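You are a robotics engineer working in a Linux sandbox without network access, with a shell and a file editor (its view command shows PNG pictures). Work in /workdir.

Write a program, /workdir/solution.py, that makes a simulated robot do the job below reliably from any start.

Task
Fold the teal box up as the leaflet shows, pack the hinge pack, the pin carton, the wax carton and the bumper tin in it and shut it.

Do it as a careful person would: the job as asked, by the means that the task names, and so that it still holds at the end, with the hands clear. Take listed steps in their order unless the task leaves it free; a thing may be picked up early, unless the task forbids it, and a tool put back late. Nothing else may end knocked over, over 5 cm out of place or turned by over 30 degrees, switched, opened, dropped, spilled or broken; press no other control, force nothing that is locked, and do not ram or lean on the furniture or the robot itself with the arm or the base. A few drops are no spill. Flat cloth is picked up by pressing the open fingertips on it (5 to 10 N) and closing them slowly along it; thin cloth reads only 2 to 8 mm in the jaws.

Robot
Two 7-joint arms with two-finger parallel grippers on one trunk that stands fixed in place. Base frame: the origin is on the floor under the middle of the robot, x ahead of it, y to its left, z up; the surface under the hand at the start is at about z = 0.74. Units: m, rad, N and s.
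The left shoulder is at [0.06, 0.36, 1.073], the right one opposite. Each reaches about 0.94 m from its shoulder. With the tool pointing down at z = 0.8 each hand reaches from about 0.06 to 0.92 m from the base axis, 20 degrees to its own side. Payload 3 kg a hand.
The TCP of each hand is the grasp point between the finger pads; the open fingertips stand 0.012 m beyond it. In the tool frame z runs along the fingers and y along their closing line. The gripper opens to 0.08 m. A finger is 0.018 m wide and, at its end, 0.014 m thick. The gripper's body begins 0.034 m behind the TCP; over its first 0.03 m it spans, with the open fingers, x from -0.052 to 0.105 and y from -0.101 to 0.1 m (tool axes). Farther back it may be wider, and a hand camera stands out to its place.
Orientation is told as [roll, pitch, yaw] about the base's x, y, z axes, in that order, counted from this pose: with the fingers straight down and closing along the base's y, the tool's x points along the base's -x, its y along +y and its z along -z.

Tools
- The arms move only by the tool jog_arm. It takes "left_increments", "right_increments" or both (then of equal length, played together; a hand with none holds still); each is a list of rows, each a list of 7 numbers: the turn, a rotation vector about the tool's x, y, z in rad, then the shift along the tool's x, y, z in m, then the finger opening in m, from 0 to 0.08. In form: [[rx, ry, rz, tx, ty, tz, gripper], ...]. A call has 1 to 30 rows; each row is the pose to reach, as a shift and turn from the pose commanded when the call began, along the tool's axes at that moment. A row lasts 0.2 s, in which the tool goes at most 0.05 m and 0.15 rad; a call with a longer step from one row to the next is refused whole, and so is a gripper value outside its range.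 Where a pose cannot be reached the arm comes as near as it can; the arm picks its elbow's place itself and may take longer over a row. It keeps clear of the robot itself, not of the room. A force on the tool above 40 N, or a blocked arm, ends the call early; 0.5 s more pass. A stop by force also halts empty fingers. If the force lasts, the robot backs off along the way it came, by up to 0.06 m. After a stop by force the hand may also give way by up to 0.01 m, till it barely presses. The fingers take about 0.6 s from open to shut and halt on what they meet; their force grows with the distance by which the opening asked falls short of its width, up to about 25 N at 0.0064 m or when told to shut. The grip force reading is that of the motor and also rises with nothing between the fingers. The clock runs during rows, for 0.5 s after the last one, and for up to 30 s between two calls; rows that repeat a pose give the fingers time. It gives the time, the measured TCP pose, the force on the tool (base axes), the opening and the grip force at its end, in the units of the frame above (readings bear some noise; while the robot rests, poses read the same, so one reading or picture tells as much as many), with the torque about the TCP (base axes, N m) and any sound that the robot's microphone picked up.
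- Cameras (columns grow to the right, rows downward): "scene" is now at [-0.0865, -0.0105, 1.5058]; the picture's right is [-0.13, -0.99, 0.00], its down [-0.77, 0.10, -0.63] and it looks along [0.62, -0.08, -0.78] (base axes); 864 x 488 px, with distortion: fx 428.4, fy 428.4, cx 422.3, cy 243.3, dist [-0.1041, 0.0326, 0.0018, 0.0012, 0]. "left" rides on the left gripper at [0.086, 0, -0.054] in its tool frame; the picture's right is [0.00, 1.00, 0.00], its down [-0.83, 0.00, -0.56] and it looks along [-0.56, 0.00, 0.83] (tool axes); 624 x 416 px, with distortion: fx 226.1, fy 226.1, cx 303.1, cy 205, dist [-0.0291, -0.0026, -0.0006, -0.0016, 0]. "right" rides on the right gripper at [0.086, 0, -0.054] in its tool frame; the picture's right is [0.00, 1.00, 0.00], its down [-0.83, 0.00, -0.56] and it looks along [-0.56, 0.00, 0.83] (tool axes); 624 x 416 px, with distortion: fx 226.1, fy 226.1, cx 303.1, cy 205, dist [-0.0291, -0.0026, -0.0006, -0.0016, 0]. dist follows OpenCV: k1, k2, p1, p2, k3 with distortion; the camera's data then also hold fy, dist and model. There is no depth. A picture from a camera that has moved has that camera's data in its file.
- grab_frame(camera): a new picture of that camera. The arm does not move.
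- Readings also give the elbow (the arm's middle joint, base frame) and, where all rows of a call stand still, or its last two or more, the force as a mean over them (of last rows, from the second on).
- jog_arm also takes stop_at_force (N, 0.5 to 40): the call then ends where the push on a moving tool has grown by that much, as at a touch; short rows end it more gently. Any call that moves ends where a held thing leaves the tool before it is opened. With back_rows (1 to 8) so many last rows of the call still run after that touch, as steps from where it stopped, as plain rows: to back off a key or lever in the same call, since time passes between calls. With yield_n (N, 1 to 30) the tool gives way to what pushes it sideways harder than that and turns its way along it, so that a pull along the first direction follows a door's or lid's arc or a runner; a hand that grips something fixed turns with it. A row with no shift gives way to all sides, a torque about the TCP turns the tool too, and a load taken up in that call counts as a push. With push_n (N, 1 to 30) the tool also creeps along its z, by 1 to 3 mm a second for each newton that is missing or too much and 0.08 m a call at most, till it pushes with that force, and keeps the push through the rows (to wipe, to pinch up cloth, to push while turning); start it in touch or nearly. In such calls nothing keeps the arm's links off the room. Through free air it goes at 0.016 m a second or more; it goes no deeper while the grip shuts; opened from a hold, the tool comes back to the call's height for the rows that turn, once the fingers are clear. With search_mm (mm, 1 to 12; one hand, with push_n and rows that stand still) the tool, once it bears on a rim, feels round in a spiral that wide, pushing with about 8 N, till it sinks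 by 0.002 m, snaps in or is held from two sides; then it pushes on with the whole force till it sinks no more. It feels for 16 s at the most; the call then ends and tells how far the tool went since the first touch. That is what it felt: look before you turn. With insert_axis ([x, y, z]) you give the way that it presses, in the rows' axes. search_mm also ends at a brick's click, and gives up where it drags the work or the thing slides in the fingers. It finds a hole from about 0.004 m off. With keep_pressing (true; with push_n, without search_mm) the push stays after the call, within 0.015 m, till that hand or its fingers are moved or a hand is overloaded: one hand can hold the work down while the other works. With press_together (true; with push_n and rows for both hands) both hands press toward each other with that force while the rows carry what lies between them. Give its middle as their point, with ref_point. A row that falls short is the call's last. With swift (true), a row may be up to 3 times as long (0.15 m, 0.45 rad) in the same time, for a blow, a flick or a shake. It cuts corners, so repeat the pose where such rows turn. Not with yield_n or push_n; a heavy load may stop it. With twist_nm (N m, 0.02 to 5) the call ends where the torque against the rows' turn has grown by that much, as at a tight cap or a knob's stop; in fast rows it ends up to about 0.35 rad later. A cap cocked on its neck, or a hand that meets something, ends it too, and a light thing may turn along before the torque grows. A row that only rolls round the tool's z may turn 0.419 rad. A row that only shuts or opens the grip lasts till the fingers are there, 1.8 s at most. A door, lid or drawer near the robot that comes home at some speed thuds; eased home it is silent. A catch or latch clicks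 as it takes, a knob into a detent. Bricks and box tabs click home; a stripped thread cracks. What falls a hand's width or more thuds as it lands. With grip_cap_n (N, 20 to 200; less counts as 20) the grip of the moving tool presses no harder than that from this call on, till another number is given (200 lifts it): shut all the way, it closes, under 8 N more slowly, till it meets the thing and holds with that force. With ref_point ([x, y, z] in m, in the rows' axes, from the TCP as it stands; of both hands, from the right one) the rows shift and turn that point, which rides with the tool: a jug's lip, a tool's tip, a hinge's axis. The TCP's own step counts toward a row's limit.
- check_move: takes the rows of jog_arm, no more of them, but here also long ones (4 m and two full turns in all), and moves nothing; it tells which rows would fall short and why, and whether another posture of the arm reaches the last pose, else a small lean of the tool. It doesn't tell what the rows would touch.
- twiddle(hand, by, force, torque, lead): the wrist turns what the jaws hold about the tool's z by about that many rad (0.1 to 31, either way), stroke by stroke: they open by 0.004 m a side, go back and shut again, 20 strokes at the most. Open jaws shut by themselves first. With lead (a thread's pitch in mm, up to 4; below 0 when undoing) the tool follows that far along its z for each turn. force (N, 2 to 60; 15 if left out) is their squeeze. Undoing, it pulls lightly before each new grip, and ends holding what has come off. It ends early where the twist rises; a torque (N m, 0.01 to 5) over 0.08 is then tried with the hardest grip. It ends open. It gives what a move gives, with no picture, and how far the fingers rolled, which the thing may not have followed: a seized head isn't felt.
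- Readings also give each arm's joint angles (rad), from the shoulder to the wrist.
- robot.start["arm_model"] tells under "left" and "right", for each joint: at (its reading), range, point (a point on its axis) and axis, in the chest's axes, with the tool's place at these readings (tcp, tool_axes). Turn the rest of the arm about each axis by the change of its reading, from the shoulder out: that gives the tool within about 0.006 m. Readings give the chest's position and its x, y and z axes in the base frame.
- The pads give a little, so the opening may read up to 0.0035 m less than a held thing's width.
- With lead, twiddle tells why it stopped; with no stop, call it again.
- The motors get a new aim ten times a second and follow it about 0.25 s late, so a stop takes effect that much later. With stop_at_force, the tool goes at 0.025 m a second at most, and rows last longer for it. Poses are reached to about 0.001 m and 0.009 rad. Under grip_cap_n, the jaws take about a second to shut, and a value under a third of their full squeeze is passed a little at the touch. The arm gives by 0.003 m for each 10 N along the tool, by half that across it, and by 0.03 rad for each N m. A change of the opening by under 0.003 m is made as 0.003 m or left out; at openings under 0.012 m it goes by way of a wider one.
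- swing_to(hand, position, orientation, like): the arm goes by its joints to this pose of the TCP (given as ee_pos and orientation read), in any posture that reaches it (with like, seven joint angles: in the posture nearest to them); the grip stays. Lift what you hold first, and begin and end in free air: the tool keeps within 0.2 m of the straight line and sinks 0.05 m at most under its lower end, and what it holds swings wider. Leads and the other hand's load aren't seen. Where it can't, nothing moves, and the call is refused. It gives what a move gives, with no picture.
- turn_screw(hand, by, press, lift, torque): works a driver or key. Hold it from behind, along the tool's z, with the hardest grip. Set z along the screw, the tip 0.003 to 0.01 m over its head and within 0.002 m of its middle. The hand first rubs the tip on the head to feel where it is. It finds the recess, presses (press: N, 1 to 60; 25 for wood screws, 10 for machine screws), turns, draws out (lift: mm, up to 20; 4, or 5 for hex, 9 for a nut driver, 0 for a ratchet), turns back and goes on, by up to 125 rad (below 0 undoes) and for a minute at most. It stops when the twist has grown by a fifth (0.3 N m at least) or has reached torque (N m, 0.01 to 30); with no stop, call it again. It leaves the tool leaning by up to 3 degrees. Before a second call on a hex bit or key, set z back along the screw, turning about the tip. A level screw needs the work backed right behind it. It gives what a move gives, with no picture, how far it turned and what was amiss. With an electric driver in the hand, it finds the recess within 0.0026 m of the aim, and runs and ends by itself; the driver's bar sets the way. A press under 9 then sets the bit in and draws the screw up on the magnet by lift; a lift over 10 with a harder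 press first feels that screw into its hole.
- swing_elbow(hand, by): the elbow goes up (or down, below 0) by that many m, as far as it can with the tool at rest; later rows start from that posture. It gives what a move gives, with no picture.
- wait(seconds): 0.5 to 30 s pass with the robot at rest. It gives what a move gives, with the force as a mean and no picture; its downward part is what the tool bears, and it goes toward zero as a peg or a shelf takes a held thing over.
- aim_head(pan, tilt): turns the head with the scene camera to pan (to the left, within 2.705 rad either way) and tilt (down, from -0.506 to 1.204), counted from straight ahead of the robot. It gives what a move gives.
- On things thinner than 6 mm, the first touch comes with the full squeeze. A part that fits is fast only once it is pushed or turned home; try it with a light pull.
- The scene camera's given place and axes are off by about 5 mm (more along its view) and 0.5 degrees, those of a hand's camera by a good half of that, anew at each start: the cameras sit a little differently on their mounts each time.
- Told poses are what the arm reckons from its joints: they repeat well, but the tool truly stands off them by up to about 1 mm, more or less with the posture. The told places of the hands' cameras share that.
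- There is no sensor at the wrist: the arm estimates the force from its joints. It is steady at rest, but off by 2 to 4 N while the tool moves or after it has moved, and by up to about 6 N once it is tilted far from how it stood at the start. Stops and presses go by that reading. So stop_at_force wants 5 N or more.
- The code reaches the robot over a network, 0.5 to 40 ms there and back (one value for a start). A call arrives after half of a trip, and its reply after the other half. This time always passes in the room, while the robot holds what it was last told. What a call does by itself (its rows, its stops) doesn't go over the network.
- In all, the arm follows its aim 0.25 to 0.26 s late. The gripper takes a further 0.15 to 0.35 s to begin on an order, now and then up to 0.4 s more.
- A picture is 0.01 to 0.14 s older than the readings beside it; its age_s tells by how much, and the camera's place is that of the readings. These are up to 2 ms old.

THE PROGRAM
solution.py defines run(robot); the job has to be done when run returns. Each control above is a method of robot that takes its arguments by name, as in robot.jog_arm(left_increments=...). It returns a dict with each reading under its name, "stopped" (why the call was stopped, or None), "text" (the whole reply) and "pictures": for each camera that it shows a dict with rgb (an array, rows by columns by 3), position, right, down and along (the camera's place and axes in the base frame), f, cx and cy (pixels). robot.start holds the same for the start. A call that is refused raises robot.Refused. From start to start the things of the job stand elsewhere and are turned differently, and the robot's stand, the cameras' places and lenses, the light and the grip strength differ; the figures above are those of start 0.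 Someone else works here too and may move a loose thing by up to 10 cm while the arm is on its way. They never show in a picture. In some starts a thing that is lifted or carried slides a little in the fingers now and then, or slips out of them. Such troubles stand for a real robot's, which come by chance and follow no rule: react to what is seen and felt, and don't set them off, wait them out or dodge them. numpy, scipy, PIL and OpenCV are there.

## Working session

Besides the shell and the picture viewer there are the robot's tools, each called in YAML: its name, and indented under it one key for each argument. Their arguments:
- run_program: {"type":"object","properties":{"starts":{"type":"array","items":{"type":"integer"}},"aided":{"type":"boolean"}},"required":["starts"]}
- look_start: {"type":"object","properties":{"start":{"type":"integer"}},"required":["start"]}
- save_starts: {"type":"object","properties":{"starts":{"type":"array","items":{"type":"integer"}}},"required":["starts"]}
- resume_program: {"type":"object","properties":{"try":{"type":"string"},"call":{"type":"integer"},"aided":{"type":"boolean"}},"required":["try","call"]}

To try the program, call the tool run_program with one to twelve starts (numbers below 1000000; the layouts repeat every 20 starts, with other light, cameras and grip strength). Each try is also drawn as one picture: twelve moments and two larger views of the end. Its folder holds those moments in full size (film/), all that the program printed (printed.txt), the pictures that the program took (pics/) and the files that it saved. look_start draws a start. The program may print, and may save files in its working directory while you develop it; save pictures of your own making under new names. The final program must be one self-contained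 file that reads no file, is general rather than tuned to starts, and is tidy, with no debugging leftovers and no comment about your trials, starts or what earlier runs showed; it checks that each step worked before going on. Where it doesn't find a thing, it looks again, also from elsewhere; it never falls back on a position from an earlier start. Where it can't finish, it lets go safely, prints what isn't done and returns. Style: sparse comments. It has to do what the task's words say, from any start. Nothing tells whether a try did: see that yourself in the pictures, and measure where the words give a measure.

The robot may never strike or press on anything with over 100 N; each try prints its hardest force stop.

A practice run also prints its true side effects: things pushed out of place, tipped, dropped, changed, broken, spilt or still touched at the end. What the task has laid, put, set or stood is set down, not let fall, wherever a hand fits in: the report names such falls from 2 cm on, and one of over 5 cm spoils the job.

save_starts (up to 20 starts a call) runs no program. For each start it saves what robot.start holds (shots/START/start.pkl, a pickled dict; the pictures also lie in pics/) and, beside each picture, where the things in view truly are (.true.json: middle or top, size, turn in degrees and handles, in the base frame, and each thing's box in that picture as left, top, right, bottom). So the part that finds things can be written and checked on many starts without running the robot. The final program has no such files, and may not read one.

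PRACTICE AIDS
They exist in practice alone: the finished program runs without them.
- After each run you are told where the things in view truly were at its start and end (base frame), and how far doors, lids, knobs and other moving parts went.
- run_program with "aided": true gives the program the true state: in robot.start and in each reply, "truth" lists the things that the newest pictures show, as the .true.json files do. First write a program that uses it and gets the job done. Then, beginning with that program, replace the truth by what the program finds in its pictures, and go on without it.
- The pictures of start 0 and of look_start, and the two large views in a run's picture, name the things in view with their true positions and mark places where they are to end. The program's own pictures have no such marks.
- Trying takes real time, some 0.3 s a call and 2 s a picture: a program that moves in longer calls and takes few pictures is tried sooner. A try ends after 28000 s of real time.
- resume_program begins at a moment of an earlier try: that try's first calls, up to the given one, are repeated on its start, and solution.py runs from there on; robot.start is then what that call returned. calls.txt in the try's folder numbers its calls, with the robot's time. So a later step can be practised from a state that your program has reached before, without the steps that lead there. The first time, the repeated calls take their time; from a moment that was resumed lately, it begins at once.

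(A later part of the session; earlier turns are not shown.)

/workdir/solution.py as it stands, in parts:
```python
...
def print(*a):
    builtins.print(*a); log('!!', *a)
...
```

```bash
cd /workdir; sed -n 420,821p dev/p/d_job.py
```

```text
                   self.at((0, -0.15, 0.28), rx(30)))
        self.arms.park('left')
        self.overlook(both('side', 12))
        if min(self.box.fold['side', s] for s in (-1, 1)) < 45:
            raise Retry('a side has not stayed up')

    def overlook(self, loose, folds=({},), spot=(0, -0.02, 0.2)):
        """Measure the box with the scene camera and from above."""
        self.arms.hover('right', self.at(spot, ACROSS['right'], 0.08), 90)
        self.locate(('scene', 'right'), loose, folds)

    def take_stock(self, loose, folds=({},)):
        """Measure the half-folded blank, unless that has just been done, and draw it back if it has strayed."""
        if 'right' in self.arms.parked:
            self.overlook(loose, folds)
        if not self.at_edge():
            self.slide_blank()
            self.overlook(loose)

    def press(self, v):
        if 'left' in self.arms.parked:
            self.arms.hover('left', self.at((0, v, 0.2), ACROSS['left'], 0.08), -90)
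        self.left(self.at((0, v, 0.08), ACROSS['left'], 0.08), self.at((0, v, 0.012), ACROSS['left']))
        self.left(self.at((0, v, -0.002), ACROSS['left']), step=0.003)

    def crease_side(self, s, top):
        radius = 0.034

        def finger(out, z):
            return self.at((s * (SIDE_U + out), 0.03, z), ry(12 * (s < 0)) @ ACROSS['right'], 0, s * FINGER)

        def behind(a):
            return finger(radius * cos(a) + HALF * sin(a), HALF + radius * sin(a) - HALF * cos(a))

        out = WALL * cos(self.box.fold['side', s]) + 0.012
        self.right(finger(out, 0.1), finger(out, 0.024))
        self.right(finger(0.005, radius - 0.002), *map(behind, (95, 110, 125)), step=0.015)
        self.right(behind(135), behind(top), step=0.005)
        self.arms.wait(8)
        self.right(*map(behind, (125, 110, 95)), finger(out, radius), finger(out, 0.1), step=0.015)
        self.box.fold['side', s] = 80

    def fold_ear(self, s, e, top, radius, z):
        start = self.box.fold['ear', s, e]
        yaw = 90 if s * e < 0 or top < 140 else -90

        def pinch(a, height=z, opening=None, out=0.0):
            point = vec(s * (SIDE_U + out - radius * sin(a)), e * (EAR_V + radius * cos(a)), height)
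            return self.at(point, rz(yaw + s * e * a), opening)

        out = z * cos(self.box.fold['side', s])
        self.right((None, None, 0.04), self.at((s * 0.05, e * 0.06, 0.1), rz(0 if yaw < 0 else 90)),
                   pinch(start, 0.085, out=out), pinch(start, out=out))
        self.right(pinch(start))
        self.arms.clamp('right', CARD, 0.0017)
        self.right(*map(pinch, np.linspace(start, top, 21)), hold=1)
        self.arms.wait(8)
        rest = 0.77 * top - 20
        self.right(*map(pinch, np.linspace(top, rest, 8)), pinch(rest, opening=0.02), hold=2)
        self.right(pinch(rest, 0.085), self.at((s * 0.05, e * 0.06, 0.1), rz(90)))
        self.box.fold['ear', s, e] = rest - 4

    def fold_ears(self):
        """Crease the sides till they stay nearly upright, then turn the four ears in."""
        loose = both('side', 8) | both('ear', 10, -1) | both('ear', 10, 1)
        for attempt in range(4):
            self.take_stock(loose)
            sides = [s for s in (-1, 1) if self.box.fold['side', s] < 76]
            front, back = ([s for s in (-1, 1) if self.box.fold['ear', s, e] < least] for e, least in ((-1, 73), (1, 82)))
            if not sides + front + back:
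                return
            if attempt == 3:
                raise Retry('the sides or ears spring back too far')
            if sides + front:
                self.press(0.19)
                for s in sides:
                    self.crease_side(s, 143 + 4 * attempt)
                for s in front:
                    self.fold_ear(s, -1, 135 + 4 * attempt, 0.04, 0.024)
                self.withdraw('left', (0, 0, 0.012), (0, 0, 0.08))
            if back:
                self.press(0.318)
                for s in back:
                    self.fold_ear(s, 1, 150 + 3 * attempt, 0.046, 0.032)
                self.withdraw('left', (0, 0, 0.012), (0, 0, 0.08))
            self.arms.park('left')
            self.overlook(loose)

    def roll_front(self):
        """Push the front wall up, roll its strip over the ears and press the tabs into the base."""
        self.take_stock(dict.fromkeys(STRIP, 10), [{}, *CURLED, TRAY])
        if self.box.fold['front'] < 84:
            self.curl_strip()
            self.latch_strip()
            self.arms.park('left')
            self.overlook({'front': 10}, [*CURLED, TRAY])
        if self.box.fold['front'] < 84:
            raise Retry('the front wall has not latched')
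        self.box = self.box.folded(TRAY)

    def over_wall(self, v, z, lean, opening=0.04):
        """Pose of the right hand astride the front wall, by the edge of its inner fingertip."""
        return self.at((GRIP_U, v, z), rx(lean), opening, opening / 2)

    def curl_strip(self):
        def under(wall, roll, lean):
            point = vec(GRIP_U, -BASE_V, HALF) + WALL * polar(180 - wall) + 0.036 * polar(180 - wall - roll)
            return self.at(point + HALF * polar(270 - wall - roll), rx(lean), 0.04, 0.02 + FINGER)

        wall, curled = self.box.fold['front'], self.box.fold['top'] > 30
        rising = [under(a, 0, np.interp(a, (20, 90), (90, 45))) for a in np.linspace(wall - 8, 90, 14)]
        away = self.box.axes @ (0, -0.06, 0)
        if curled:
            self.arms.hover('right', self.over_wall(-0.1, 0.2, 30, 0.06), 0)
        else:
            position, axes, opening = rising[0]
            self.arms.hover('right', (position + away + 0.25 * UP, rx(-45) @ axes, opening), 0)
            self.right((position + away + 0.15 * UP, axes, None))
        lean = rx(-24) @ ACROSS['left']
        self.arms.hover('left', self.at((0.03, 0.14, 0.2), lean, 0.04), -90)
        self.left(self.at((0.1, 0.08, 0.09), lean), self.at((0.1, 0.055, 0.018), lean), self.at((SIDE_U, 0.055, 0.018), lean))
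        self.arms.clamp('left', CARD, 0.0017)
        self.left(self.at((SIDE_U, 0.055, 0.014), lean), step=0.002)

        if curled:
            self.right(self.over_wall(-0.1, 0.1, 30, 0.06), self.over_wall(-0.088, 0.06, 30, 0.06), step=0.02)
            self.right(self.over_wall(-0.038, 0.06, 30, 0.06), self.over_wall(-0.055, 0.05, 30), step=0.004)
        else:
            self.right((position + away, axes, None), rising[0])
            self.right(*rising, step=0.015)
            self.right(*[under(90, b, 45 - b / 4) for b in (25, 45, 60)], step=0.005, hold=1)
            # Small strokes let the strip slide down the finger instead of sticking to it.
            for v, z in ((-0.06, 0.06), (-0.057, 0.056), (-0.056, 0.052), (-0.056, 0.048), (-0.056, 0.044)):
                strokes = ((-0.008, 0.003), (0, 0.002), (-0.008, 0.001), (0, 0))
                self.right(*[self.over_wall(v + dv, z + dz, 30) for dv, dz in strokes], step=0.004)
        self.right(self.over_wall(-0.056, 0.042, 30), step=0.004)
        self.left(*fingers(0.04), hold=2)
        self.left(self.at((SIDE_U, 0.085, 0.095), lean), self.at((0.03, 0.3, 0.25), ACROSS['left']))

    def latch_strip(self):
        def pinch(opening):
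            # Leaning, the inner finger rises as it closes, which keeps the tabs from jamming on the base.
            return self.at((GRIP_U, -0.0925, 0.02), rx(-12), opening, -opening / 2)

        def astride(z, opening=None):
            return self.at((GRIP_U, -0.083, z), STRAIGHT, opening)

        self.right(*[self.over_wall(*p) for p in ((-0.054, 0.038, 20), (-0.052, 0.033, 10), (-0.051, 0.028, 0))],
                   step=0.004, hold=1)
        self.right(self.over_wall(-0.05, 0.02, -6), pinch(0.042), step=0.003, hold=1)
        for opening in (0.032, 0.026, 0.02, 0.014):
            self.right(pinch(opening), step=0.003, hold=2)
        for _ in range(5):
            self.right(*fingers(0), hold=3)
            if self.arms.width('right') < 0.0145:
                break
            self.right(*fingers(self.arms.width('right') + 0.003), hold=2)
        self.right(astride(0.016), step=0.003, hold=2)
        self.arms.clicks = 0
        for z in (0.002, -0.001, -0.003, -0.005):
            if self.arms.clicks < 2 and self.arms.width('right') < 0.014:
                self.right(*fingers(0.0125), hold=3)
                self.right(astride(z), step=0.002, hold=1)
                self.right(*fingers(0), hold=3)
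        self.right(*fingers(self.arms.width('right') + 0.004), hold=3)
        self.right(astride(0.012, 0.03), self.at((GRIP_U, -0.075, 0.02), STRAIGHT, 0.06), hold=2)
        self.right(self.at((GRIP_U, -0.075, 0.1), STRAIGHT), step=0.015)

    def crease_wing(self, s, end):
        """One fingertip pins the lid, the other draws the wing over as the jaws close."""
        def jaws(opening, z=-0.001, lean=None):
            tilt = ry(-s * (lean or np.interp(opening, (0.05, 0.08), (24, 15))))
            point = vec(s * (WING_U - 0.0615), 0.22, z) + tilt @ (s * (FINGER + opening / 2), 0, 0)
            return self.at(point, tilt @ ACROSS['left'], opening)

        self.left(jaws(0.08, 0.09), jaws(0.08, 0.012))
        self.left(jaws(0.08), step=0.003)
        self.left(*map(jaws, np.linspace(0.076, end, 15)), hold=2)
        self.arms.wait(8)
        self.left(*[jaws(opening, lean=24) for opening in np.linspace(end, 0.064, 12)], hold=1)
        self.left(jaws(0.064, 0.012, 24), jaws(0.064, 0.09, 24))

    def fold_lid(self):
        """Holding the front wall: fold the wings and the flap, then tip the tray to raise the back wall."""
        if 'right' in self.arms.parked:
            self.overlook(both('wing', 20) | LID_PLAY)
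        tip = vec(GRIP_U, -0.083, 0.006)
        self.right(self.at(tip + 0.2 * UP, STRAIGHT, 0.03), self.at(tip + 0.06 * UP, STRAIGHT))
        self.right(self.at(tip + 0.01 * UP, STRAIGHT), step=0.015)
        self.right(self.at(tip - 0.002 * UP, STRAIGHT), step=0.003)
        self.arms.clamp('right', DOUBLE_WALL, 0.002)
        self.held = (tip, STRAIGHT)
        self.right(self.hold_at(self.box, 0.03), self.hold_at(self.box, 0.2), step=0.02)
        self.arms.hover('left', STAND_BY, -90)
        for name, v, place, tilts, top, hold in ((('wing', -1), 0.23, Box((0.45, 0.03, 1.07), STRAIGHT), (45, 5), 120, 2),
                                                 (('wing', 1), 0.23, Box((0.48, 0.03, 1.07), rz(40)), (15, 0), 120, 2),
                                                 ('flap', 0, Box((0.5, 0.03, 1.07), STRAIGHT), (40, 0), 96, 0.5)):
            if self.box.fold[name] < 40:
                self.fold_aloft(name, v, place, tilts, top, 0.01, hold)
        self.check_hold()
        self.set_down()

        end = {-1: 0.02, 1: 0.02}
        for attempt in range(5):
            self.left(self.at((0, 0.24, 0.14), ACROSS['left'], 0.08))
            self.locate(('scene', 'left'), loose=both('wing', 10) | {'flap': 10})
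            wide = [s for s in (-1, 1) if self.box.fold['wing', s] < 87]
            if not wide or attempt == 4:
                break
            for s in wide:
                self.crease_wing(s, end[s])
                self.box.fold['wing', s] = 88
                end[s] -= 0.003
        self.arms.park('left')

        def tipped(angle):
            pivot = vec(0, BASE_V, HALF)
            origin = self.box.world(pivot - rx(-angle) @ pivot + min(0.001, angle / 1e4) * UP)
            return self.hold_at(Box(origin, self.box.axes @ rx(-angle)))

        self.right(*map(tipped, np.linspace(0, 93, 20)))
        self.arms.wait(8)
        self.right(*map(tipped, np.linspace(93, 0, 20)))
        self.right(*fingers(0.03), hold=3)
        self.right(self.hold_at(self.box, 0.1))
        self.held = None
        self.overlook(LID_PLAY | both('wing', 3), [{'back': 36, 'lid': 0}])
        if self.box.fold['back'] + self.box.fold['lid'] < 34 or min(self.box.fold['wing', s] for s in (-1, 1)) < 84:
            raise Retry('the lid or a wing has not stayed up')

    # ---- packing and shutting

    def in_tray(self, thing, place):
        corners = self.box.local(thing.corners(place))
        return abs(corners[:, 0]).max() < 0.09 and -0.075 < corners[:, 1].min() and corners[:, 1].max() < 0.084

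    def check_tray(self, view):
        self.packed = set()
        for thing in THINGS:
            place, score = thing.find(view, lambda p: abs(self.box.local(p)[:2]).max() < 0.1, TABLE + CARD)
            if score > 0.5:
                self.places[thing] = place
                if self.in_tray(thing, place):
                    self.packed.add(thing)
            elif thing in self.places and self.in_tray(thing, self.places[thing]):
                del self.places[thing]

    def pack(self):
        for _ in range(10):
            if len(self.packed) == len(THINGS):
                return
            self.search_things()
            self.locate(loose=LID_PLAY)
            todo = [thing for thing in THINGS if thing not in self.packed]
            ways = [(way, thing) for thing in todo for way in
                    self.packing_grasps(thing, self.places[thing], self.box, self.obstacles(self.box, thing))]
            if not ways:
                self.put_aside(self.easiest(todo), grow(box_heights(self.box) > 0, 15), self.box)
                continue
            way, thing = min(ways, key=lambda pair: pair[0])
            self.take(thing, way)
            slot, across = vec(*thing.slot, 0), 90 if way.hand == 'right' else -90
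            height = self.carry(thing, way, self.box.world(slot), self.box.yaw + across)
            views = [self.look('scene'), self.look(way.hand)]
            here = self.arms.pose(way.hand)[0]
            held, score = thing.find(views[1], lambda p: length(p[:2] - here[:2]) < 0.06, TABLE + height - GRIP_Z)
            slid = 0 if score < 0.6 else np.clip((held[:2] - here[:2]) @ self.box.axes[:2, 1], -0.04, 0.04)
            with suppress(Retry):
                self.locate(loose=LID_PLAY, views=views)
            way.yaw = self.box.yaw + across
            self.put(thing, way, self.box.world(slot - (0, slid * (abs(slid) > 0.004), 0)), height, CARD)
            self.check_tray(self.look(way.hand))
        raise Retry('the things are not all in the box')

    def lid_angle(self):
        self.arms.park('left')
        self.overlook({'back': 3, 'lid': 10, 'flap': 6}, [{}, *SWUNG], (0, -0.09, 0.24))
        return self.box.fold['back'] + self.box.fold['lid']

    def saddle(self, angle, gap=0.0, lift=0.0):
        """Pose of the left hand with one finger behind the top of the back wall and the other on the lid."""
        behind = vec(0, BASE_V + HALF, WALL - 0.008)
        depth = HALF + (on_lid(angle, 0) - behind) @ polar(angle - 90)
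        return self.at(behind + (0, gap, lift), rx(angle - 180 - np.arcsin(depth / 0.08) / D), 0.08, 0.04)

    def poke(self, point):
        """Pose of the right hand that puts the edge of its leading finger on a point of the box."""
        return self.at(point, rx(35), 0.03, 0.015 + FINGER)

    def swing_lid(self, start):
        """Push the lid over with one finger. While its own crease is stiff, the back wall rises first."""
        rest, flap = self.box.fold['back'], self.box.fold['flap']

        def back(angle):
            return min(90, rest + 0.87 * (angle - start))

        def push(angle, gap=0.0):
            marks = (35, 60, 120, 130, 140, 150)
            along = np.interp(angle, marks, (0.15, 0.15, 0.15, 0.135, 0.115, 0.1))
            lean = np.interp(angle, marks, (44, 50, 50, 42, 33, 26))
            point = on_lid(angle, along, back(angle)) + (HALF + gap) * polar(angle - 90)
            return self.at(point, rx(-lean), 0.08, -0.04 - FINGER)

        position, axes, _ = push(start)
        overhang = max(0, 0.013 * cos(start)) + max(0, 0.04 * cos(start + flap))
        behind = position + self.box.axes @ (0, overhang + 0.022, 0.008)
        self.arms.hover('left', (behind + 0.14 * UP, axes, 0.08), 0)
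        self.left((behind, axes, None))
        self.left(push(start, 0.008), push(start), step=0.01)
        stages = [start] + [a for a in (65, 95, 120, 140, 150) if a > start + 5]
        for a, b in zip(stages, stages[1:]):
            self.left(*map(push, np.linspace(a, b, 7)), step=0.012, stop_at_force=15)
            self.follow_lid(back(b), b)

    def prop_lid(self, start):
        """Once the lid is creased, the back wall has to be pushed up itself, and the box backed meanwhile."""
        low = max(start, 123)
        stop = vec(0, -BASE_V - 2 * HALF, 0.04)
        self.arms.hover('right', self.poke(stop + (0, -0.06, 0.18)), 0)
        self.right(self.poke(stop + (0, -0.03, 0.03)), self.poke(stop + (0, -0.015, 0)))
        self.right(self.poke(stop), step=0.005)
        gap = 0.08 + 0.2 * max(0, cos(start))
        self.arms.hover('left', self.saddle(low, gap, 0.18), 0)
        self.left(self.saddle(low, gap), step=0.02)
        self.left(self.saddle(low, 0.001), self.saddle(max(low, 135), 0.001), step=0.005, stop_at_force=15)
        self.withdraw('right', (0, -0.01, 0), (0, -0.12, 0.04))
        self.left(*[self.saddle(a, 0.001) for a in (140, 145, 150) if a > low], step=0.005, stop_at_force=15)
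        self.follow_lid(90, 150)

    def follow_lid(self, back, angle):
        if self.arms.reply['stopped']:
            raise Retry('the lid is caught')
        if self.locate(loose={'back': 10, 'lid': 10, 'flap': 10}, folds=[{'back': back, 'lid': angle - back}], least=0.25) > 0.02:
            raise Retry('the box slides away')

    def tuck_flap(self, flap):
        """The left hand brings the lid down while the right one tucks the flap in behind the front wall."""
        def tuck(angle, bend, gap=0.0):
            along = np.interp(angle, (156, 164, 168, 172), (0.028, 0.026, 0.021, 0.011))
            return self.poke(on_lid(angle, LID) + along * polar(angle + bend) + (HALF + gap) * polar(angle + bend - 90))

        self.left(self.saddle(156, 0.006, 0.002), step=0.008)
        for top in (115, 120, 125):
            self.left(self.saddle(156), step=0.004)
            position, axes, opening = tuck(156, flap, 0.03)
            self.arms.hover('right', (position + self.box.axes @ (0, -0.08, 0.05), axes, opening), 0)
            self.right((position, axes, None), tuck(156, flap), step=0.02)
            self.right(*[tuck(156, bend) for bend in np.linspace(flap, top, 5)], step=0.004, hold=1)
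            path = ((160, top), (164, top), (167, top), (170, top - 5), (172, top - 8))
            free = self.arms.move({'left': [self.saddle(angle) for angle, _ in path], 'right': [tuck(*p) for p in path]},
                                  step=0.002, hold=1, stop_at_force=18)
            self.withdraw('right', (0, -0.01, 0.002), (0, -0.1, 0.06))
            if free and self.left(self.saddle(177), step=0.002, stop_at_force=14):
                break
        self.withdraw('left', (0, 0.005, 0.012), (0, 0.05, 0.1))

    def withdraw(self, hand, little, far):
        position = self.arms.aim[hand][0]
        self.arms.move({hand: [(position + self.box.axes @ little, None, None)]}, step=0.004)
        self.arms.move({hand: [(position + self.box.axes @ far, None, None)]})

    def shut(self):
        angle = self.lid_angle()
        if angle < 160:
            flap = min(self.box.fold['flap'], 80)
            self.arms.park('right')
            (self.swing_lid if self.box.fold['lid'] < 20 else self.prop_lid)(angle)
            self.tuck_flap(flap)
            if self.lid_angle() < 160:
                raise Retry('the flap has not gone in')
        self.right(self.at((0, -0.055, 0.1), ACROSS['right'], 0.06))
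        self.right(self.at((0, -0.055, WALL), ACROSS['right']), step=0.004, stop_at_force=14)
        self.arms.wait(5)
        self.withdraw('right', (0, 0, 0.012), (0, -0.03, 0.17))
        angle = self.lid_angle()
        self.arms.park('right')
        if angle < 177:
            raise Retry('the lid has not stayed shut')

    def attempt(self, name, step, attempts):
        for _ in range(attempts):
            try:
                step()
                return True
            except (Retry, GiveUp, self.robot.Refused) as trouble:
                print(f'Trouble in the step "{name}": {trouble}')
                self.let_go()
                if isinstance(trouble, GiveUp):
                    break
        return False

    def perform(self, steps):
        for index, step in enumerate(steps):
            if not self.attempt(*step):
                print('Not done:', '; '.join(name for name, _, _ in steps[index:]))
                return
        print('The box is folded, packed and shut.')


def run(robot):
    job = Job(robot)
    job.perform(job.steps())
```

```bash
cd /workdir; cat dev/dbg.py; cat dev/mk.py; ls runs | tail -20
```

```text
# ================================================================ debug only
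import builtins, pickle, zlib, base64, time, traceback
np.set_printoptions(precision=4, suppress=True, linewidth=220)
_log = open('log.txt', 'w')
def log(*a): builtins.print(*a, file=_log, flush=True)
def print(*a):
    builtins.print(*a); log('!!', *a)
SIDE = {-1: 'left', 1: 'right'}
TN = {'front': 'front wall', 'top': 'wall top', 'inner': 'inner wall', 'back': 'back wall', 'lid': 'lid', 'flap': 'lid flap'}
for _s in (-1, 1):
    TN['side', _s] = SIDE[_s] + ' side'; TN['wing', _s] = SIDE[_s] + ' lid wing'
    TN['ear', _s, -1] = SIDE[_s] + ' front ear'; TN['ear', _s, 1] = SIDE[_s] + ' back ear'
def short(n): return n if isinstance(n, str) else n[0][0] + ''.join('+' if k > 0 else '-' for k in n[1:])

class Spy:
    def __init__(s, robot):
        s.r, s.start, s.Refused, s.n, s.T, s.clock = robot, robot.start, robot.Refused, CALL0, {}, robot.start['clock']
    when = 0
    snapping = False
    def __getattr__(s, name):
        def call(**k):
            s.n += 1
            try:
                r = getattr(s.r, name)(**k)
            except s.Refused as e:
                log(f'#{s.n} REFUSED', name, str(e)[:300], {a: b for a, b in k.items() if 'incre' not in a}); raise
            s.clock = r.get('clock', s.clock)
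            if name == 'grab_frame' and r.get('truth') is not None:
                if s.clock > s.when + 1: s.T = {n: t for n, t in s.T.items() if 'now' not in t}
                s.when = s.clock
                s.T.update({t['name']: t for t in r['truth']}); s.fresh = {t['name'] for t in r['truth']}
            extra = [l for l in r['text'].split('\n') if l and not l.startswith(('stopped', 'stops so far', 'clock', 'left_', 'right_', 'chest', 'head', 'left joints', 'right joints'))]
            if name in ('jog_arm', 'swing_to'):
                hs = [h for h in HANDS if h + '_increments' in k or k.get('hand') == h]
                o = f'#{s.n} t={s.clock:.0f} {name[:3]}'
                for h in hs:
                    o += f" {h[0].upper()} p={np.round(r[h + '_ee_pos'], 3)} F={np.round(r[h + '_force'])} g={r[h + '_grip_width']:.4f}/{r[h + '_finger_force']:.0f} q={np.round(r[h + '_joint angles'], 1)}"
                if name == 'swing_to':
                    d = abs(np.array(k['like']) - r[k['hand'] + '_joint angles']).max()
                    if d > 0.6: o += f" LIKE {np.round(k['like'], 1)}"
                log(o, 'STOP ' + r['stopped'][:110] if r['stopped'] else '', [e[:170] for e in extra] or '')
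                if SNAP and s.snapping and name == 'jog_arm':
                    T = {t['name']: t for t in s.r.grab_frame(camera='scene').get('truth') or []}; s.n += 1
                    log('     true', T.get('teal box', {}).get('centre'), T.get('teal box', {}).get('tilt'), *[f"{short(n)}={T['teal box ' + TN[n]]['now']:.0f}" for n in s.snapping if 'teal box ' + TN[n] in T])
            return r
        return call

def tell(job, tag, box=None):
    box = box or job.box
    T = job.robot.T
    o = f'== {tag} #{job.robot.n} est {np.round(box.origin, 4)} yaw {box.yaw:.1f} found {getattr(box, "found", 0):.2f}'
    if 'teal box' in T:
        t = T['teal box']
        o += f" err {np.round((box.world(HALF * UP) - t['centre']) * 1000)} dyaw {wrap(box.yaw - t['yaw']):.1f} tilt {t['tilt']}"
    for n in HINGES:
        t = T.get('teal box ' + TN[n], {}).get('now')
        if (abs(box.fold[n]) > 3 or t and abs(t) > 3) and not (n in TRAY and box.fold['front'] > 80 and tag != 'x' and (t is None or abs(box.fold[n] - t) < 4)):
            o += f' {short(n)}={box.fold[n]:.0f}' + (f'/{t:.0f}' if t is not None else '')
    log(o)

def spy_on(name, before=None, after=None):
    old = getattr(Job, name)
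    def new(self, *a, **k):
        if before: before(self, *a, **k)
        r = old(self, *a, **k)
        if after: after(self, r, *a, **k)
        return r
    setattr(Job, name, new)

_fit = fit_box
LAST = []
def fit_box(*a, **k):
    b = _fit(*a, **k); LAST[:] = [b]; return b
_find = Thing.find
def find(self, view, wanted, floor=TABLE):
    p, sc = _find(self, view, wanted, floor)
    t = JOB[0].robot.T.get(self.name)
    if p is not None or view.camera == 'scene':
        log(f'   see {self.name} {view.camera} {p} {sc:.2f}', f"true {t['centre']} {t['yaw']} {t['tilt']}" if t else '')
    return p, sc
Thing.find = find
JOB = []
def dump(job, step):
    names = lambda ts: [t.name for t in ts]
    st = dict(box=job.box and (job.box.origin, job.box.axes, job.box.fold), fixes=job.fixes, held=job.held, calibrated=job.calibrated,
              places={t.name: p for t, p in job.places.items()}, packed=names(job.packed), sighted=names(job.sighted),
              bench=job.bench and {k: (v.origin if isinstance(v, Box) else v) for k, v in vars(job.bench).items()},
              arms={k: v for k, v in vars(job.arms).items() if k not in ('robot', 'reply')}, step=step, call=job.robot.n)
    open(f'state_{job.robot.n:04d}_{step}.txt', 'w').write(base64.b64encode(zlib.compress(pickle.dumps(st))).decode())
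    log(f'######## {step} at call {job.robot.n} t={job.robot.clock:.0f} cpu {time.process_time():.0f}')
STEPS = ['survey', 'fold_sides', 'fold_ears', 'roll_front', 'fold_lid', 'pack', 'shut']
for _n in STEPS:
    spy_on(_n, before=lambda j, n=_n: dump(j, n))
spy_on('locate', after=lambda j, r, *a, **k: tell(j, 'locate'))
spy_on('survey', after=lambda j, r: (tell(j, 'survey'), log('bench', j.bench.near, j.bench.right, j.bench.left)))
spy_on('calibrate', after=lambda j, r: (tell(j, 'calibrate'), log({c: np.round(f * 1000, 1) for c, f in j.fixes.items()})))
spy_on('check_hold', after=lambda j, r: (tell(j, 'hold', LAST[0]), log('   held', j.held[0], 'pitch', np.arcsin(LAST[0].axes[2, 1]) / D)))
for _n in ('fold_aloft', 'crease_side', 'fold_ear', 'crease_wing', 'press', 'slide_blank', 'let_go'):
    spy_on(_n, before=lambda j, *a, n=_n, **k: log('--', n, a[:2]))
for _n, _w in {'tuck_flap': ('back', 'lid', 'flap'), 'prop_lid': ('back', 'lid', 'flap'), 'roll_front': ('front', 'top', 'inner', ('side', -1), ('side', 1), ('ear', -1, -1), ('ear', 1, -1))}.items(): spy_on(_n, before=lambda j, *a, w=_w: setattr(j.robot, 'snapping', w), after=lambda j, *a: setattr(j.robot, 'snapping', False))
spy_on('take', before=lambda j, t, w: log('-- take', t.name, w.hand, f'c={w.cost:.1f} yaw={w.yaw:.0f} lean={w.lean} op={w.opening:.3f}', j.places[t]))
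spy_on('put', before=lambda j, t, w, *a: log('-- put', t.name, w.hand, f'yaw={w.yaw:.0f}', *a))

def run(robot):
    job = Job(Spy(robot)); JOB[:] = [job]
    steps = job.steps()
    if STATE:
        st = pickle.loads(zlib.decompress(base64.b64decode(STATE)))
        by = {t.name: t for t in THINGS}
        job.box = st['box'] and Box(*st['box']); job.fixes, job.held, job.calibrated = st['fixes'], st['held'], st['calibrated']
        job.places = {by[n]: p for n, p in st['places'].items()}
        job.packed, job.sighted = {by[n] for n in st['packed']}, {by[n] for n in st['sighted']}
        job.bench = Bench.__new__(Bench); vars(job.bench).update({k: (Box(v, np.eye(3)) if k.endswith('_place') else v) for k, v in st['bench'].items()})
        job.arms.table_corner = vec(job.bench.near, job.bench.right)
        vars(job.arms).update(st['arms'])
        steps = steps[STEPS.index(st['step']):]
    if UNTIL:
        steps = [s for s in steps if job.steps().index(s) <= STEPS.index(UNTIL)]
    if TRIES:
        steps = [(a, b, min(c, TRIES)) for a, b, c in steps]
    try:
        job.perform(steps)
    except Exception:
        print(traceback.format_exc())
    log('end t', job.robot.clock, 'cpu', time.process_time())
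"""mk.py [final] [from=RUN:STEP[:k]] [until=STEP] [tries=N]"""
import sys,glob
a=dict(x.split('=') if '=' in x else (x,1) for x in sys.argv[1:])
s=''.join(open(f).read() for f in sorted(glob.glob('/workdir/dev/p/*.py')))
if 'final' not in a:
    state,call='',0
    if 'from' in a:
        run,step,*k=a['from'].split(':')
        f=sorted(glob.glob(f'/workdir/runs/{run}*/state_*_{step}.txt'))[int(k[0]) if k else 0]
        state=open(f).read(); call=int(f.split('state_')[1][:4]); print('resume',f.split('/')[3],'call',call)
    s+=f"\nSTATE={state!r}\nCALL0={call}\nUNTIL={a.get('until','')!r}\nSNAP={int(a.get('snap',0))}\nTRIES={int(a.get('tries',0))}\n"+open('/workdir/dev/dbg.py').read()
compile(s,'s','exec')
open('/workdir/solution.py','w').write(s)
048_start19
049_start19
050_start19
051_start19
052_start19
053_start19
055_start19
056_start19
057_start19
058_start19
059_start19
060_start19
061_start19
062_start15
062_start2
062_start3
063_start2
064_start15
065_start2
066_start2
```

```bash
cd /workdir; for r in 065_start2 066_start2; do echo "=== $r"; awk '/######## roll_front/{c++} c>=1' runs/$r/log.txt | awk '/######## fold_lid/{exit} {print}' | sed -E 's/ q=\[[^]]*\]//g' | cut -c1-200 | tail -62; done
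```

```text
=== 065_start2
     true [0.457, -0.207, 0.741] 0 front=91 top=54 inner=11 s-=81 s+=90 e--=100 e+-=100
#266 t=528 jog R p=[ 0.488 -0.292  0.799] F=[-1. -4.  4.] g=0.0400/0  
     true [0.457, -0.207, 0.741] 0 front=91 top=66 inner=10 s-=84 s+=90 e--=102 e+-=91
#268 t=530 jog R p=[ 0.488 -0.29   0.795] F=[-0. -4.  4.] g=0.0400/0  
     true [0.457, -0.207, 0.741] 0 front=91 top=76 inner=9 s-=86 s+=90 e--=103 e+-=91
#270 t=534 jog R p=[ 0.488 -0.289  0.79 ] F=[-2. -1.  2.] g=0.0400/0  
     true [0.457, -0.207, 0.741] 0 front=90 top=86 inner=8 s-=89 s+=90 e--=99 e+-=90
#272 t=536 jog R p=[ 0.488 -0.289  0.786] F=[ 0. -2.  2.] g=0.0403/0  
     true [0.457, -0.208, 0.741] 0 front=90 top=94 inner=8 s-=90 s+=90 e--=94 e+-=90
#274 t=537 jog R p=[ 0.488 -0.289  0.785] F=[ 2. -1.  5.] g=0.0403/1  
     true [0.457, -0.208, 0.741] 0 front=90 top=96 inner=9 s-=90 s+=90 e--=94 e+-=90
#276 t=539 jog L p=[ 0.554 -0.147  0.768] F=[ 2. -1.  2.] g=0.0400/0  
     true [0.457, -0.208, 0.741] 0 front=90 top=96 inner=9 s-=90 s+=90 e--=93 e+-=90
#278 t=542 jog L p=[0.485 0.091 1.002] F=[-0. -0.  0.] g=0.0400/0  
     true [0.457, -0.208, 0.741] 0 front=90 top=97 inner=9 s-=90 s+=90 e--=90 e+-=90
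#280 t=545 jog R p=[ 0.488 -0.279  0.782] F=[-0.  1.  3.] g=0.0403/1  
     true [0.457, -0.208, 0.741] 0 front=90 top=98 inner=27 s-=90 s+=90 e--=90 e+-=90
#282 t=547 jog R p=[ 0.487 -0.278  0.768] F=[1. 0. 0.] g=0.0418/3  
     true [0.457, -0.209, 0.741] 0 front=90 top=98 inner=46 s-=90 s+=90 e--=90 e+-=90
#284 t=549 jog R p=[ 0.488 -0.284  0.768] F=[ 0.  2. -2.] g=0.0329/3  
     true [0.456, -0.211, 0.742] 0 front=90 top=98 inner=54 s-=90 s+=90 e--=90 e+-=90
#286 t=550 jog R p=[ 0.487 -0.287  0.77 ] F=[ 0.  2. -0.] g=0.0281/8  
     true [0.456, -0.211, 0.742] 0 front=90 top=97 inner=60 s-=90 s+=90 e--=90 e+-=90
#288 t=551 jog R p=[ 0.487 -0.29   0.772] F=[ 0. -3.  2.] g=0.0244/21  
     true [0.456, -0.213, 0.743] 1 front=90 top=86 inner=76 s-=90 s+=90 e--=90 e+-=90
#290 t=553 jog R p=[ 0.488 -0.292  0.772] F=[ 0. -0.  3.] g=0.0207/19  
     true [0.456, -0.214, 0.742] 1 front=90 top=77 inner=90 s-=90 s+=90 e--=90 e+-=90
#292 t=554 jog R p=[ 0.487 -0.292  0.771] F=[ 2. -0.  1.] g=0.0122/26  
     true [0.456, -0.209, 0.742] 0 front=90 top=70 inner=110 s-=89 s+=89 e--=90 e+-=90
#294 t=556 jog R p=[ 0.487 -0.292  0.77 ] F=[-3. -0.  4.] g=0.0092/18  
     true [0.456, -0.208, 0.742] 0 front=90 top=70 inner=110 s-=89 s+=89 e--=90 e+-=90
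#296 t=558 jog R p=[ 0.487 -0.292  0.77 ] F=[-1.  1. -0.] g=0.0122/0  
     true [0.456, -0.209, 0.742] 0 front=90 top=70 inner=108 s-=89 s+=89 e--=90 e+-=90
#298 t=560 jog R p=[ 0.488 -0.292  0.759] F=[-5.  1. 13.] g=0.0122/0  
     true [0.456, -0.209, 0.742] 0 front=90 top=70 inner=108 s-=89 s+=89 e--=90 e+-=90
#300 t=561 jog R p=[ 0.488 -0.292  0.759] F=[-3.  0. 12.] g=0.0092/26  
     true [0.457, -0.208, 0.742] 0 front=90 top=73 inner=107 s-=88 s+=88 e--=90 e+-=90
#302 t=563 jog R p=[ 0.488 -0.292  0.759] F=[-1.  1. -3.] g=0.0122/0  
     true [0.457, -0.209, 0.742] 0 front=90 top=75 inner=104 s-=88 s+=88 e--=90 e+-=90
#304 t=564 jog R p=[ 0.488 -0.292  0.758] F=[-4.  0. 11.] g=0.0122/0  ['heard: click, click']
     true [0.457, -0.209, 0.742] 0 front=90 top=84 inner=96 s-=89 s+=89 e--=90 e+-=90
#306 t=566 jog R p=[ 0.488 -0.292  0.758] F=[-3.  0. 12.] g=0.0092/26  
     true [0.457, -0.208, 0.742] 0 front=90 top=85 inner=95 s-=89 s+=89 e--=90 e+-=90
#308 t=568 jog R p=[ 0.488 -0.292  0.758] F=[ 1. -1. -2.] g=0.0133/0  
     true [0.457, -0.208, 0.742] 0 front=89 top=85 inner=94 s-=89 s+=89 e--=90 e+-=90
#310 t=570 jog R p=[ 0.487 -0.284  0.772] F=[ 1.  0. -1.] g=0.0596/0  
     true [0.457, -0.208, 0.742] 0 front=89 top=85 inner=94 s-=89 s+=89 e--=90 e+-=90
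#312 t=572 jog R p=[ 0.487 -0.284  0.852] F=[-0. -0. -2.] g=0.0596/0  
     true [0.457, -0.208, 0.742] 0 front=89 top=85 inner=94 s-=89 s+=89 e--=90 e+-=90
#314 t=573 jog L p=[0.485 0.091 1.12 ] F=[ 1.  0. -1.] g=0.0400/0  
     true [0.457, -0.208, 0.742] 0 front=89 top=85 inner=94 s-=89 s+=89 e--=90 e+-=90
#316 t=575 swi L p=[0.42 0.3  1.12] F=[ 1. -1. -1.] g=0.0400/0  
#317 t=577 jog L p=[0.42  0.301 1.12 ] F=[ 1. -0.  1.] g=0.0799/0  
     true [0.457, -0.208, 0.742] 0 front=89 top=85 inner=94 s-=89 s+=89 e--=90 e+-=90
#319 t=579 jog R p=[ 0.488 -0.284  1.061] F=[ 0.  0. -1.] g=0.0596/0  
     true [0.457, -0.208, 0.742] 0 front=89 top=85 inner=94 s-=89 s+=89 e--=90 e+-=90
#321 t=582 swi R p=[ 0.457 -0.229  1.07 ] F=[ 0. -0. -2.] g=0.0596/0  
#322 t=583 jog R p=[ 0.457 -0.228  0.953] F=[-1.  1. -0.] g=0.0795/0  
     true [0.457, -0.208, 0.742] 0 front=89 top=85 inner=94 s-=89 s+=89 e--=90 e+-=90
== locate #325 est [ 0.4564 -0.2074  0.74  ] yaw 0.4 found 0.81 err [-1.  1. -0.] dyaw -0.6 tilt 0 e-+=89/88 e++=89/87
!! The box is folded, packed and shut.
end t 582.9 cpu 1.590359017
=== 066_start2
     true [0.455, -0.207, 0.742] 0 front=86 top=62 inner=57 s-=86 s+=86 e--=89 e+-=89
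#335 t=627 jog R p=[ 0.487 -0.278  0.781] F=[ 0. -1. -0.] g=0.0392/1  
     true [0.455, -0.206, 0.741] 0 front=87 top=65 inner=68 s-=86 s+=86 e--=89 e+-=89
#337 t=629 jog R p=[ 0.486 -0.276  0.768] F=[-1.  1. -2.] g=0.0422/1  
     true [0.455, -0.205, 0.742] 0 front=88 top=76 inner=70 s-=88 s+=88 e--=89 e+-=89
#339 t=631 jog R p=[ 0.486 -0.281  0.768] F=[-1.  1. -2.] g=0.0311/2  
     true [0.454, -0.206, 0.742] 1 front=88 top=80 inner=78 s-=88 s+=88 e--=90 e+-=90
#341 t=632 jog R p=[ 0.487 -0.284  0.769] F=[ 1. -1. -2.] g=0.0252/3  
     true [0.454, -0.206, 0.742] 1 front=89 top=84 inner=80 s-=89 s+=89 e--=90 e+-=90
#343 t=633 jog R p=[ 0.486 -0.287  0.77 ] F=[-1. -1. -1.] g=0.0159/14 STOP stopped in row 3 (right hand): the held thing left the tool; the commanded pose is now the measured one 
     true [0.454, -0.206, 0.742] 1 front=90 top=69 inner=106 s-=88 s+=88 e--=91 e+-=91
#345 t=635 jog R p=[ 0.486 -0.287  0.77 ] F=[ 1. -0. -2.] g=0.0204/2  
     true [0.454, -0.207, 0.742] 0 front=89 top=75 inner=95 s-=88 s+=88 e--=90 e+-=90
#347 t=636 jog R p=[ 0.486 -0.29   0.771] F=[-0.  2. -0.] g=0.0122/19 STOP stopped in row 3 (right hand): the held thing left the tool; the commanded pose is now the measured one 
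     true [0.454, -0.207, 0.742] 0 front=90 top=71 inner=109 s-=88 s+=88 e--=90 e+-=90
#349 t=637 jog R p=[ 0.487 -0.29   0.771] F=[-1. -2.  1.] g=0.0122/20  
     true [0.454, -0.207, 0.742] 1 front=90 top=72 inner=108 s-=88 s+=88 e--=90 e+-=90
#351 t=638 jog R p=[ 0.486 -0.29   0.771] F=[-0. -2.  0.] g=0.0122/19  
     true [0.454, -0.207, 0.742] 0 front=90 top=72 inner=108 s-=88 s+=88 e--=90 e+-=90
#353 t=640 jog R p=[ 0.487 -0.29   0.769] F=[1. 0. 2.] g=0.0092/26  
     true [0.454, -0.206, 0.742] 0 front=90 top=72 inner=108 s-=88 s+=88 e--=90 e+-=90
#355 t=641 jog R p=[ 0.487 -0.29   0.768] F=[ 1.  0. -2.] g=0.0122/0  
     true [0.454, -0.207, 0.742] 0 front=90 top=70 inner=108 s-=88 s+=88 e--=90 e+-=90
#357 t=643 jog R p=[ 0.487 -0.29   0.759] F=[-1. -2. 10.] g=0.0122/0  
     true [0.455, -0.207, 0.741] 0 front=90 top=70 inner=108 s-=88 s+=88 e--=90 e+-=90
#359 t=645 jog R p=[ 0.487 -0.29   0.759] F=[-1. -1. 12.] g=0.0092/26  
     true [0.455, -0.206, 0.742] 0 front=90 top=71 inner=109 s-=88 s+=88 e--=90 e+-=90
#361 t=647 jog R p=[ 0.487 -0.289  0.759] F=[2. 1. 2.] g=0.0122/0  
     true [0.455, -0.206, 0.742] 0 front=90 top=70 inner=109 s-=88 s+=88 e--=90 e+-=90
#363 t=648 jog R p=[ 0.487 -0.289  0.759] F=[-2. -1. 20.] g=0.0122/0  
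     true [0.455, -0.206, 0.742] 0 front=90 top=70 inner=108 s-=88 s+=88 e--=90 e+-=90
#365 t=650 jog R p=[ 0.487 -0.289  0.759] F=[-3. -4. 22.] g=0.0104/26  
     true [0.455, -0.206, 0.742] 0 front=90 top=70 inner=109 s-=88 s+=88 e--=90 e+-=90
#367 t=652 jog R p=[ 0.487 -0.289  0.759] F=[-1. -1. -1.] g=0.0122/0  
     true [0.455, -0.206, 0.742] 0 front=90 top=70 inner=109 s-=88 s+=88 e--=90 e+-=90
#369 t=652 jog R p=[ 0.488 -0.289  0.759] F=[-6. -0. 24.] g=0.0122/0  
     true [0.455, -0.206, 0.742] 0 front=90 top=70 inner=108 s-=88 s+=88 e--=90 e+-=90
#371 t=654 jog R p=[ 0.488 -0.29   0.759] F=[-7. -1. 25.] g=0.0104/26  
     true [0.455, -0.206, 0.742] 0 front=90 top=70 inner=109 s-=88 s+=88 e--=90 e+-=90
#373 t=656 jog R p=[ 0.488 -0.29   0.76 ] F=[-2.  1. -2.] g=0.0122/0  
     true [0.455, -0.207, 0.742] 0 front=90 top=70 inner=109 s-=88 s+=88 e--=90 e+-=90
#375 t=657 jog R p=[ 0.488 -0.289  0.759] F=[-8.  1. 30.] g=0.0122/0  
     true [0.455, -0.207, 0.742] 0 front=90 top=70 inner=108 s-=88 s+=88 e--=90 e+-=90
#377 t=659 jog R p=[ 0.488 -0.29   0.759] F=[-7.  1. 30.] g=0.0104/26  
     true [0.455, -0.206, 0.742] 0 front=90 top=70 inner=109 s-=88 s+=88 e--=90 e+-=90
#379 t=661 jog R p=[ 0.488 -0.29   0.759] F=[2. 0. 1.] g=0.0141/0  
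     true [0.456, -0.207, 0.742] 0 front=90 top=70 inner=109 s-=88 s+=88 e--=90 e+-=90
#381 t=662 jog R p=[ 0.486 -0.282  0.772] F=[ 0.  1. -4.] g=0.0607/0  
     true [0.456, -0.207, 0.742] 0 front=90 top=70 inner=109 s-=88 s+=88 e--=90 e+-=90
#383 t=664 jog R p=[ 0.486 -0.282  0.852] F=[ 0. -0. -2.] g=0.0607/0  
     true [0.456, -0.207, 0.742] 0 front=90 top=70 inner=109 s-=88 s+=88 e--=90 e+-=90
#385 t=666 jog L p=[0.483 0.094 1.12 ] F=[0. 0. 1.] g=0.0400/0  
     true [0.456, -0.207, 0.742] 0 front=90 top=70 inner=109 s-=88 s+=88 e--=90 e+-=90
#387 t=668 swi L p=[0.42 0.3  1.12] F=[ 1. -2. -0.] g=0.0400/0  
#388 t=669 jog L p=[0.42 0.3  1.12] F=[ 1. -1. -0.] g=0.0799/0  
     true [0.456, -0.207, 0.742] 0 front=90 top=70 inner=109 s-=88 s+=88 e--=90 e+-=90
#390 t=671 jog R p=[ 0.486 -0.282  1.06 ] F=[-0.  2. -3.] g=0.0607/0  
     true [0.456, -0.207, 0.742] 0 front=90 top=70 inner=109 s-=88 s+=88 e--=90 e+-=90
#392 t=674 swi R p=[ 0.456 -0.227  1.07 ] F=[ 1.  0. -1.] g=0.0607/0  
#393 t=675 jog R p=[ 0.456 -0.227  0.952] F=[-0.  2. -2.] g=0.0799/0  
     true [0.456, -0.207, 0.742] 0 front=90 top=70 inner=109 s-=88 s+=88 e--=90 e+-=90
== locate #396 est [ 0.4559 -0.2059  0.74  ] yaw 0.4 found 0.80 err [-0.  1. -0.] dyaw -0.6 tilt 0 top=84/70 inner=96/109 e-+=89/87 e++=89/86
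```

```bash
cd /workdir; grep -n "click" runs/*/log.txt | sed -E 's/ q=\[[^]]*\]//g' | cut -c1-190 | tail -40; ls dev; ls runs/062_start3 runs/062_start3/pics | head -40
```

```text
runs/038_start19/log.txt:7:down t=297.7 | r p=[ 30.5 -82.8  18.5] e=[0.1 0.4 1.5] r=0.4 F=[-1.6, -0.6, 9.5] g=0.0122/0.1 ['heard: click, click']
runs/055_start19/log.txt:194:#170 t=379 jog R p=[ 0.49  -0.291  0.758] F=[-3. -2. 12.] g=0.0122  ['heard: click, click']
runs/056_start19/log.txt:198:#176 t=385 jog R p=[ 0.489 -0.287  0.758] F=[-4. -2. 13.] g=0.0122  ['heard: click, click']
runs/062_start3/log.txt:224:#199 t=437 jog R p=[ 0.51  -0.291  0.759] F=[-5. -1. 14.] g=0.0124  ['heard: click, click']
runs/065_start2/log.txt:64:#304 t=564 jog R p=[ 0.488 -0.292  0.758] F=[-4.  0. 11.] g=0.0122/0  ['heard: click, click']
runs/066_start2/log.txt:191:#466 t=826 jog R p=[ 0.484 -0.094  0.912] F=[ 2. -2.  2.] g=0.0092/26  ['heard: click, click']
base.py
close053.py
dbg.py
fold.py
kin.py
lg.sh
mk.py
ov.py
p
sheet.py
t.py
vis.py
runs/062_start3:
calls.txt
film
film.png
log.txt
pics
printed.txt
solution.py
state_0000_survey.txt
state_0005_fold_sides.txt
state_0112_fold_ears.txt
state_0170_roll_front.txt
state_0211_fold_lid.txt
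state_0290_pack.txt
state_0307_pack.txt
state_0413_shut.txt

runs/062_start3/pics:
000_left.json
000_left.png
000_right.json
000_right.png
000_scene.json
000_scene.png
006_scene.json
006_scene.png
007_scene.json
007_scene.png
008_scene.json
008_scene.png
025_scene.json
025_scene.png
026_scene.json
026_scene.png
043_scene.json
043_scene.png
044_scene.json
044_scene.png
061_scene.json
061_scene.png
```

```bash
cd /workdir; grep -E "^==" runs/066_start2/log.txt | head -5 | cut -c1-200; sed -n 70,82p runs/066_start2/calls.txt | cut -c1-150; head -3 runs/066_start2/calls.txt | cut -c1-200; grep -n "^355\|^ *355" runs/066_start2/calls.txt | cut -c1-200
cat > dev/exp_latch.py <<'EOF'
import numpy as np
OPENINGS = (0.012, 0.0115, 0.011, 0.0105, 0.010, 0.0095)
def run(robot):
    def snap(tag, r):
        T = {t['name']: t for t in robot.grab_frame(camera='scene').get('truth') or []}
        print(tag, np.round(r['right_ee_pos'], 4), np.round(r['right_force']), r['right_grip_width'], r['right_finger_force'],
              [T['teal box ' + n]['now'] for n in ('front wall', 'wall top', 'inner wall', 'left side', 'right side')], T['teal box']['centre'],
              [l for l in r['text'].split('\n') if l.startswith('heard')], r['stopped'])
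        return 'click' in r['text']
    def jog(dz, g, n=1, hold=1):
        return robot.jog_arm(right_increments=[[0, 0, 0, 0, 0, dz * (i + 1) / n, g] for i in range(n)] + [[0, 0, 0, 0, 0, dz, g]] * hold)
    snap('start', jog(0.006, 0.016, 3))
    for g in OPENINGS:
        snap(f'set {g}', jog(0, g, 1, 3))
        if snap('press', jog(0.009, g, 5)): break
        jog(-0.009, g, 2, 0)
        jog(0, 0.016, 1, 2)
EOF
cp dev/exp_latch.py solution.py
```

```text
== locate #284 est [ 0.4549 -0.2004  0.74  ] yaw 0.9 found 0.83 err [-0.  1. -0.] dyaw -0.1 tilt 0 front=53/52 top=66/58 inner=35/46 s-=80/81 e--=81/80 e-+=89/87 s+=81/80 e+-=81/80 e++=89/87
== locate #288 est [ 0.4558 -0.2002  0.74  ] yaw 1.0 found 0.90 err [ 1.  1. -0.] dyaw 0.0 tilt 0 front=53/52 top=66/58 inner=35/46 s-=80 e--=81/80 e-+=89 s+=82 e+-=81/80 e++=89
== locate #304 est [ 0.4562 -0.2085  0.74  ] yaw 0.6 found 0.91 err [ 1.  0. -1.] dyaw -0.4 tilt 0 front=53/52 top=66/58 inner=35/46 s-=80/81 e--=81/80 e-+=89 s+=82 e+-=81/80 e++=89
== locate #310 est [ 0.456  -0.2073  0.74  ] yaw 0.5 found 0.82 err [ 1.  2. -0.] dyaw -0.5 tilt 0 front=49/52 top=65/58 inner=29/46 s-=80/81 e--=81/80 e-+=89/87 s+=82/80 e+-=81/80 e++=89/87
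== locate #396 est [ 0.4559 -0.2059  0.74  ] yaw 0.4 found 0.80 err [-0.  1. -0.] dyaw -0.6 tilt 0 top=84/70 inner=96/109 e-+=89/87 e++=89/86
70 107.4 s jog_arm
71 108.7 s jog_arm
72 115.2 s jog_arm
73 115.9 s jog_arm
74 116.8 s jog_arm
75 119.9 s jog_arm
76 121.8 s swing_to
77 123.9 s jog_arm
78 126.1 s swing_to
79 126.1 s grab_frame
80 126.2 s grab_frame
81 129.1 s swing_to
82 130.2 s jog_arm
1 1.7 s jog_arm
2 3.2 s swing_to
3 4.1 s jog_arm
355:355 641.1 s jog_arm
```

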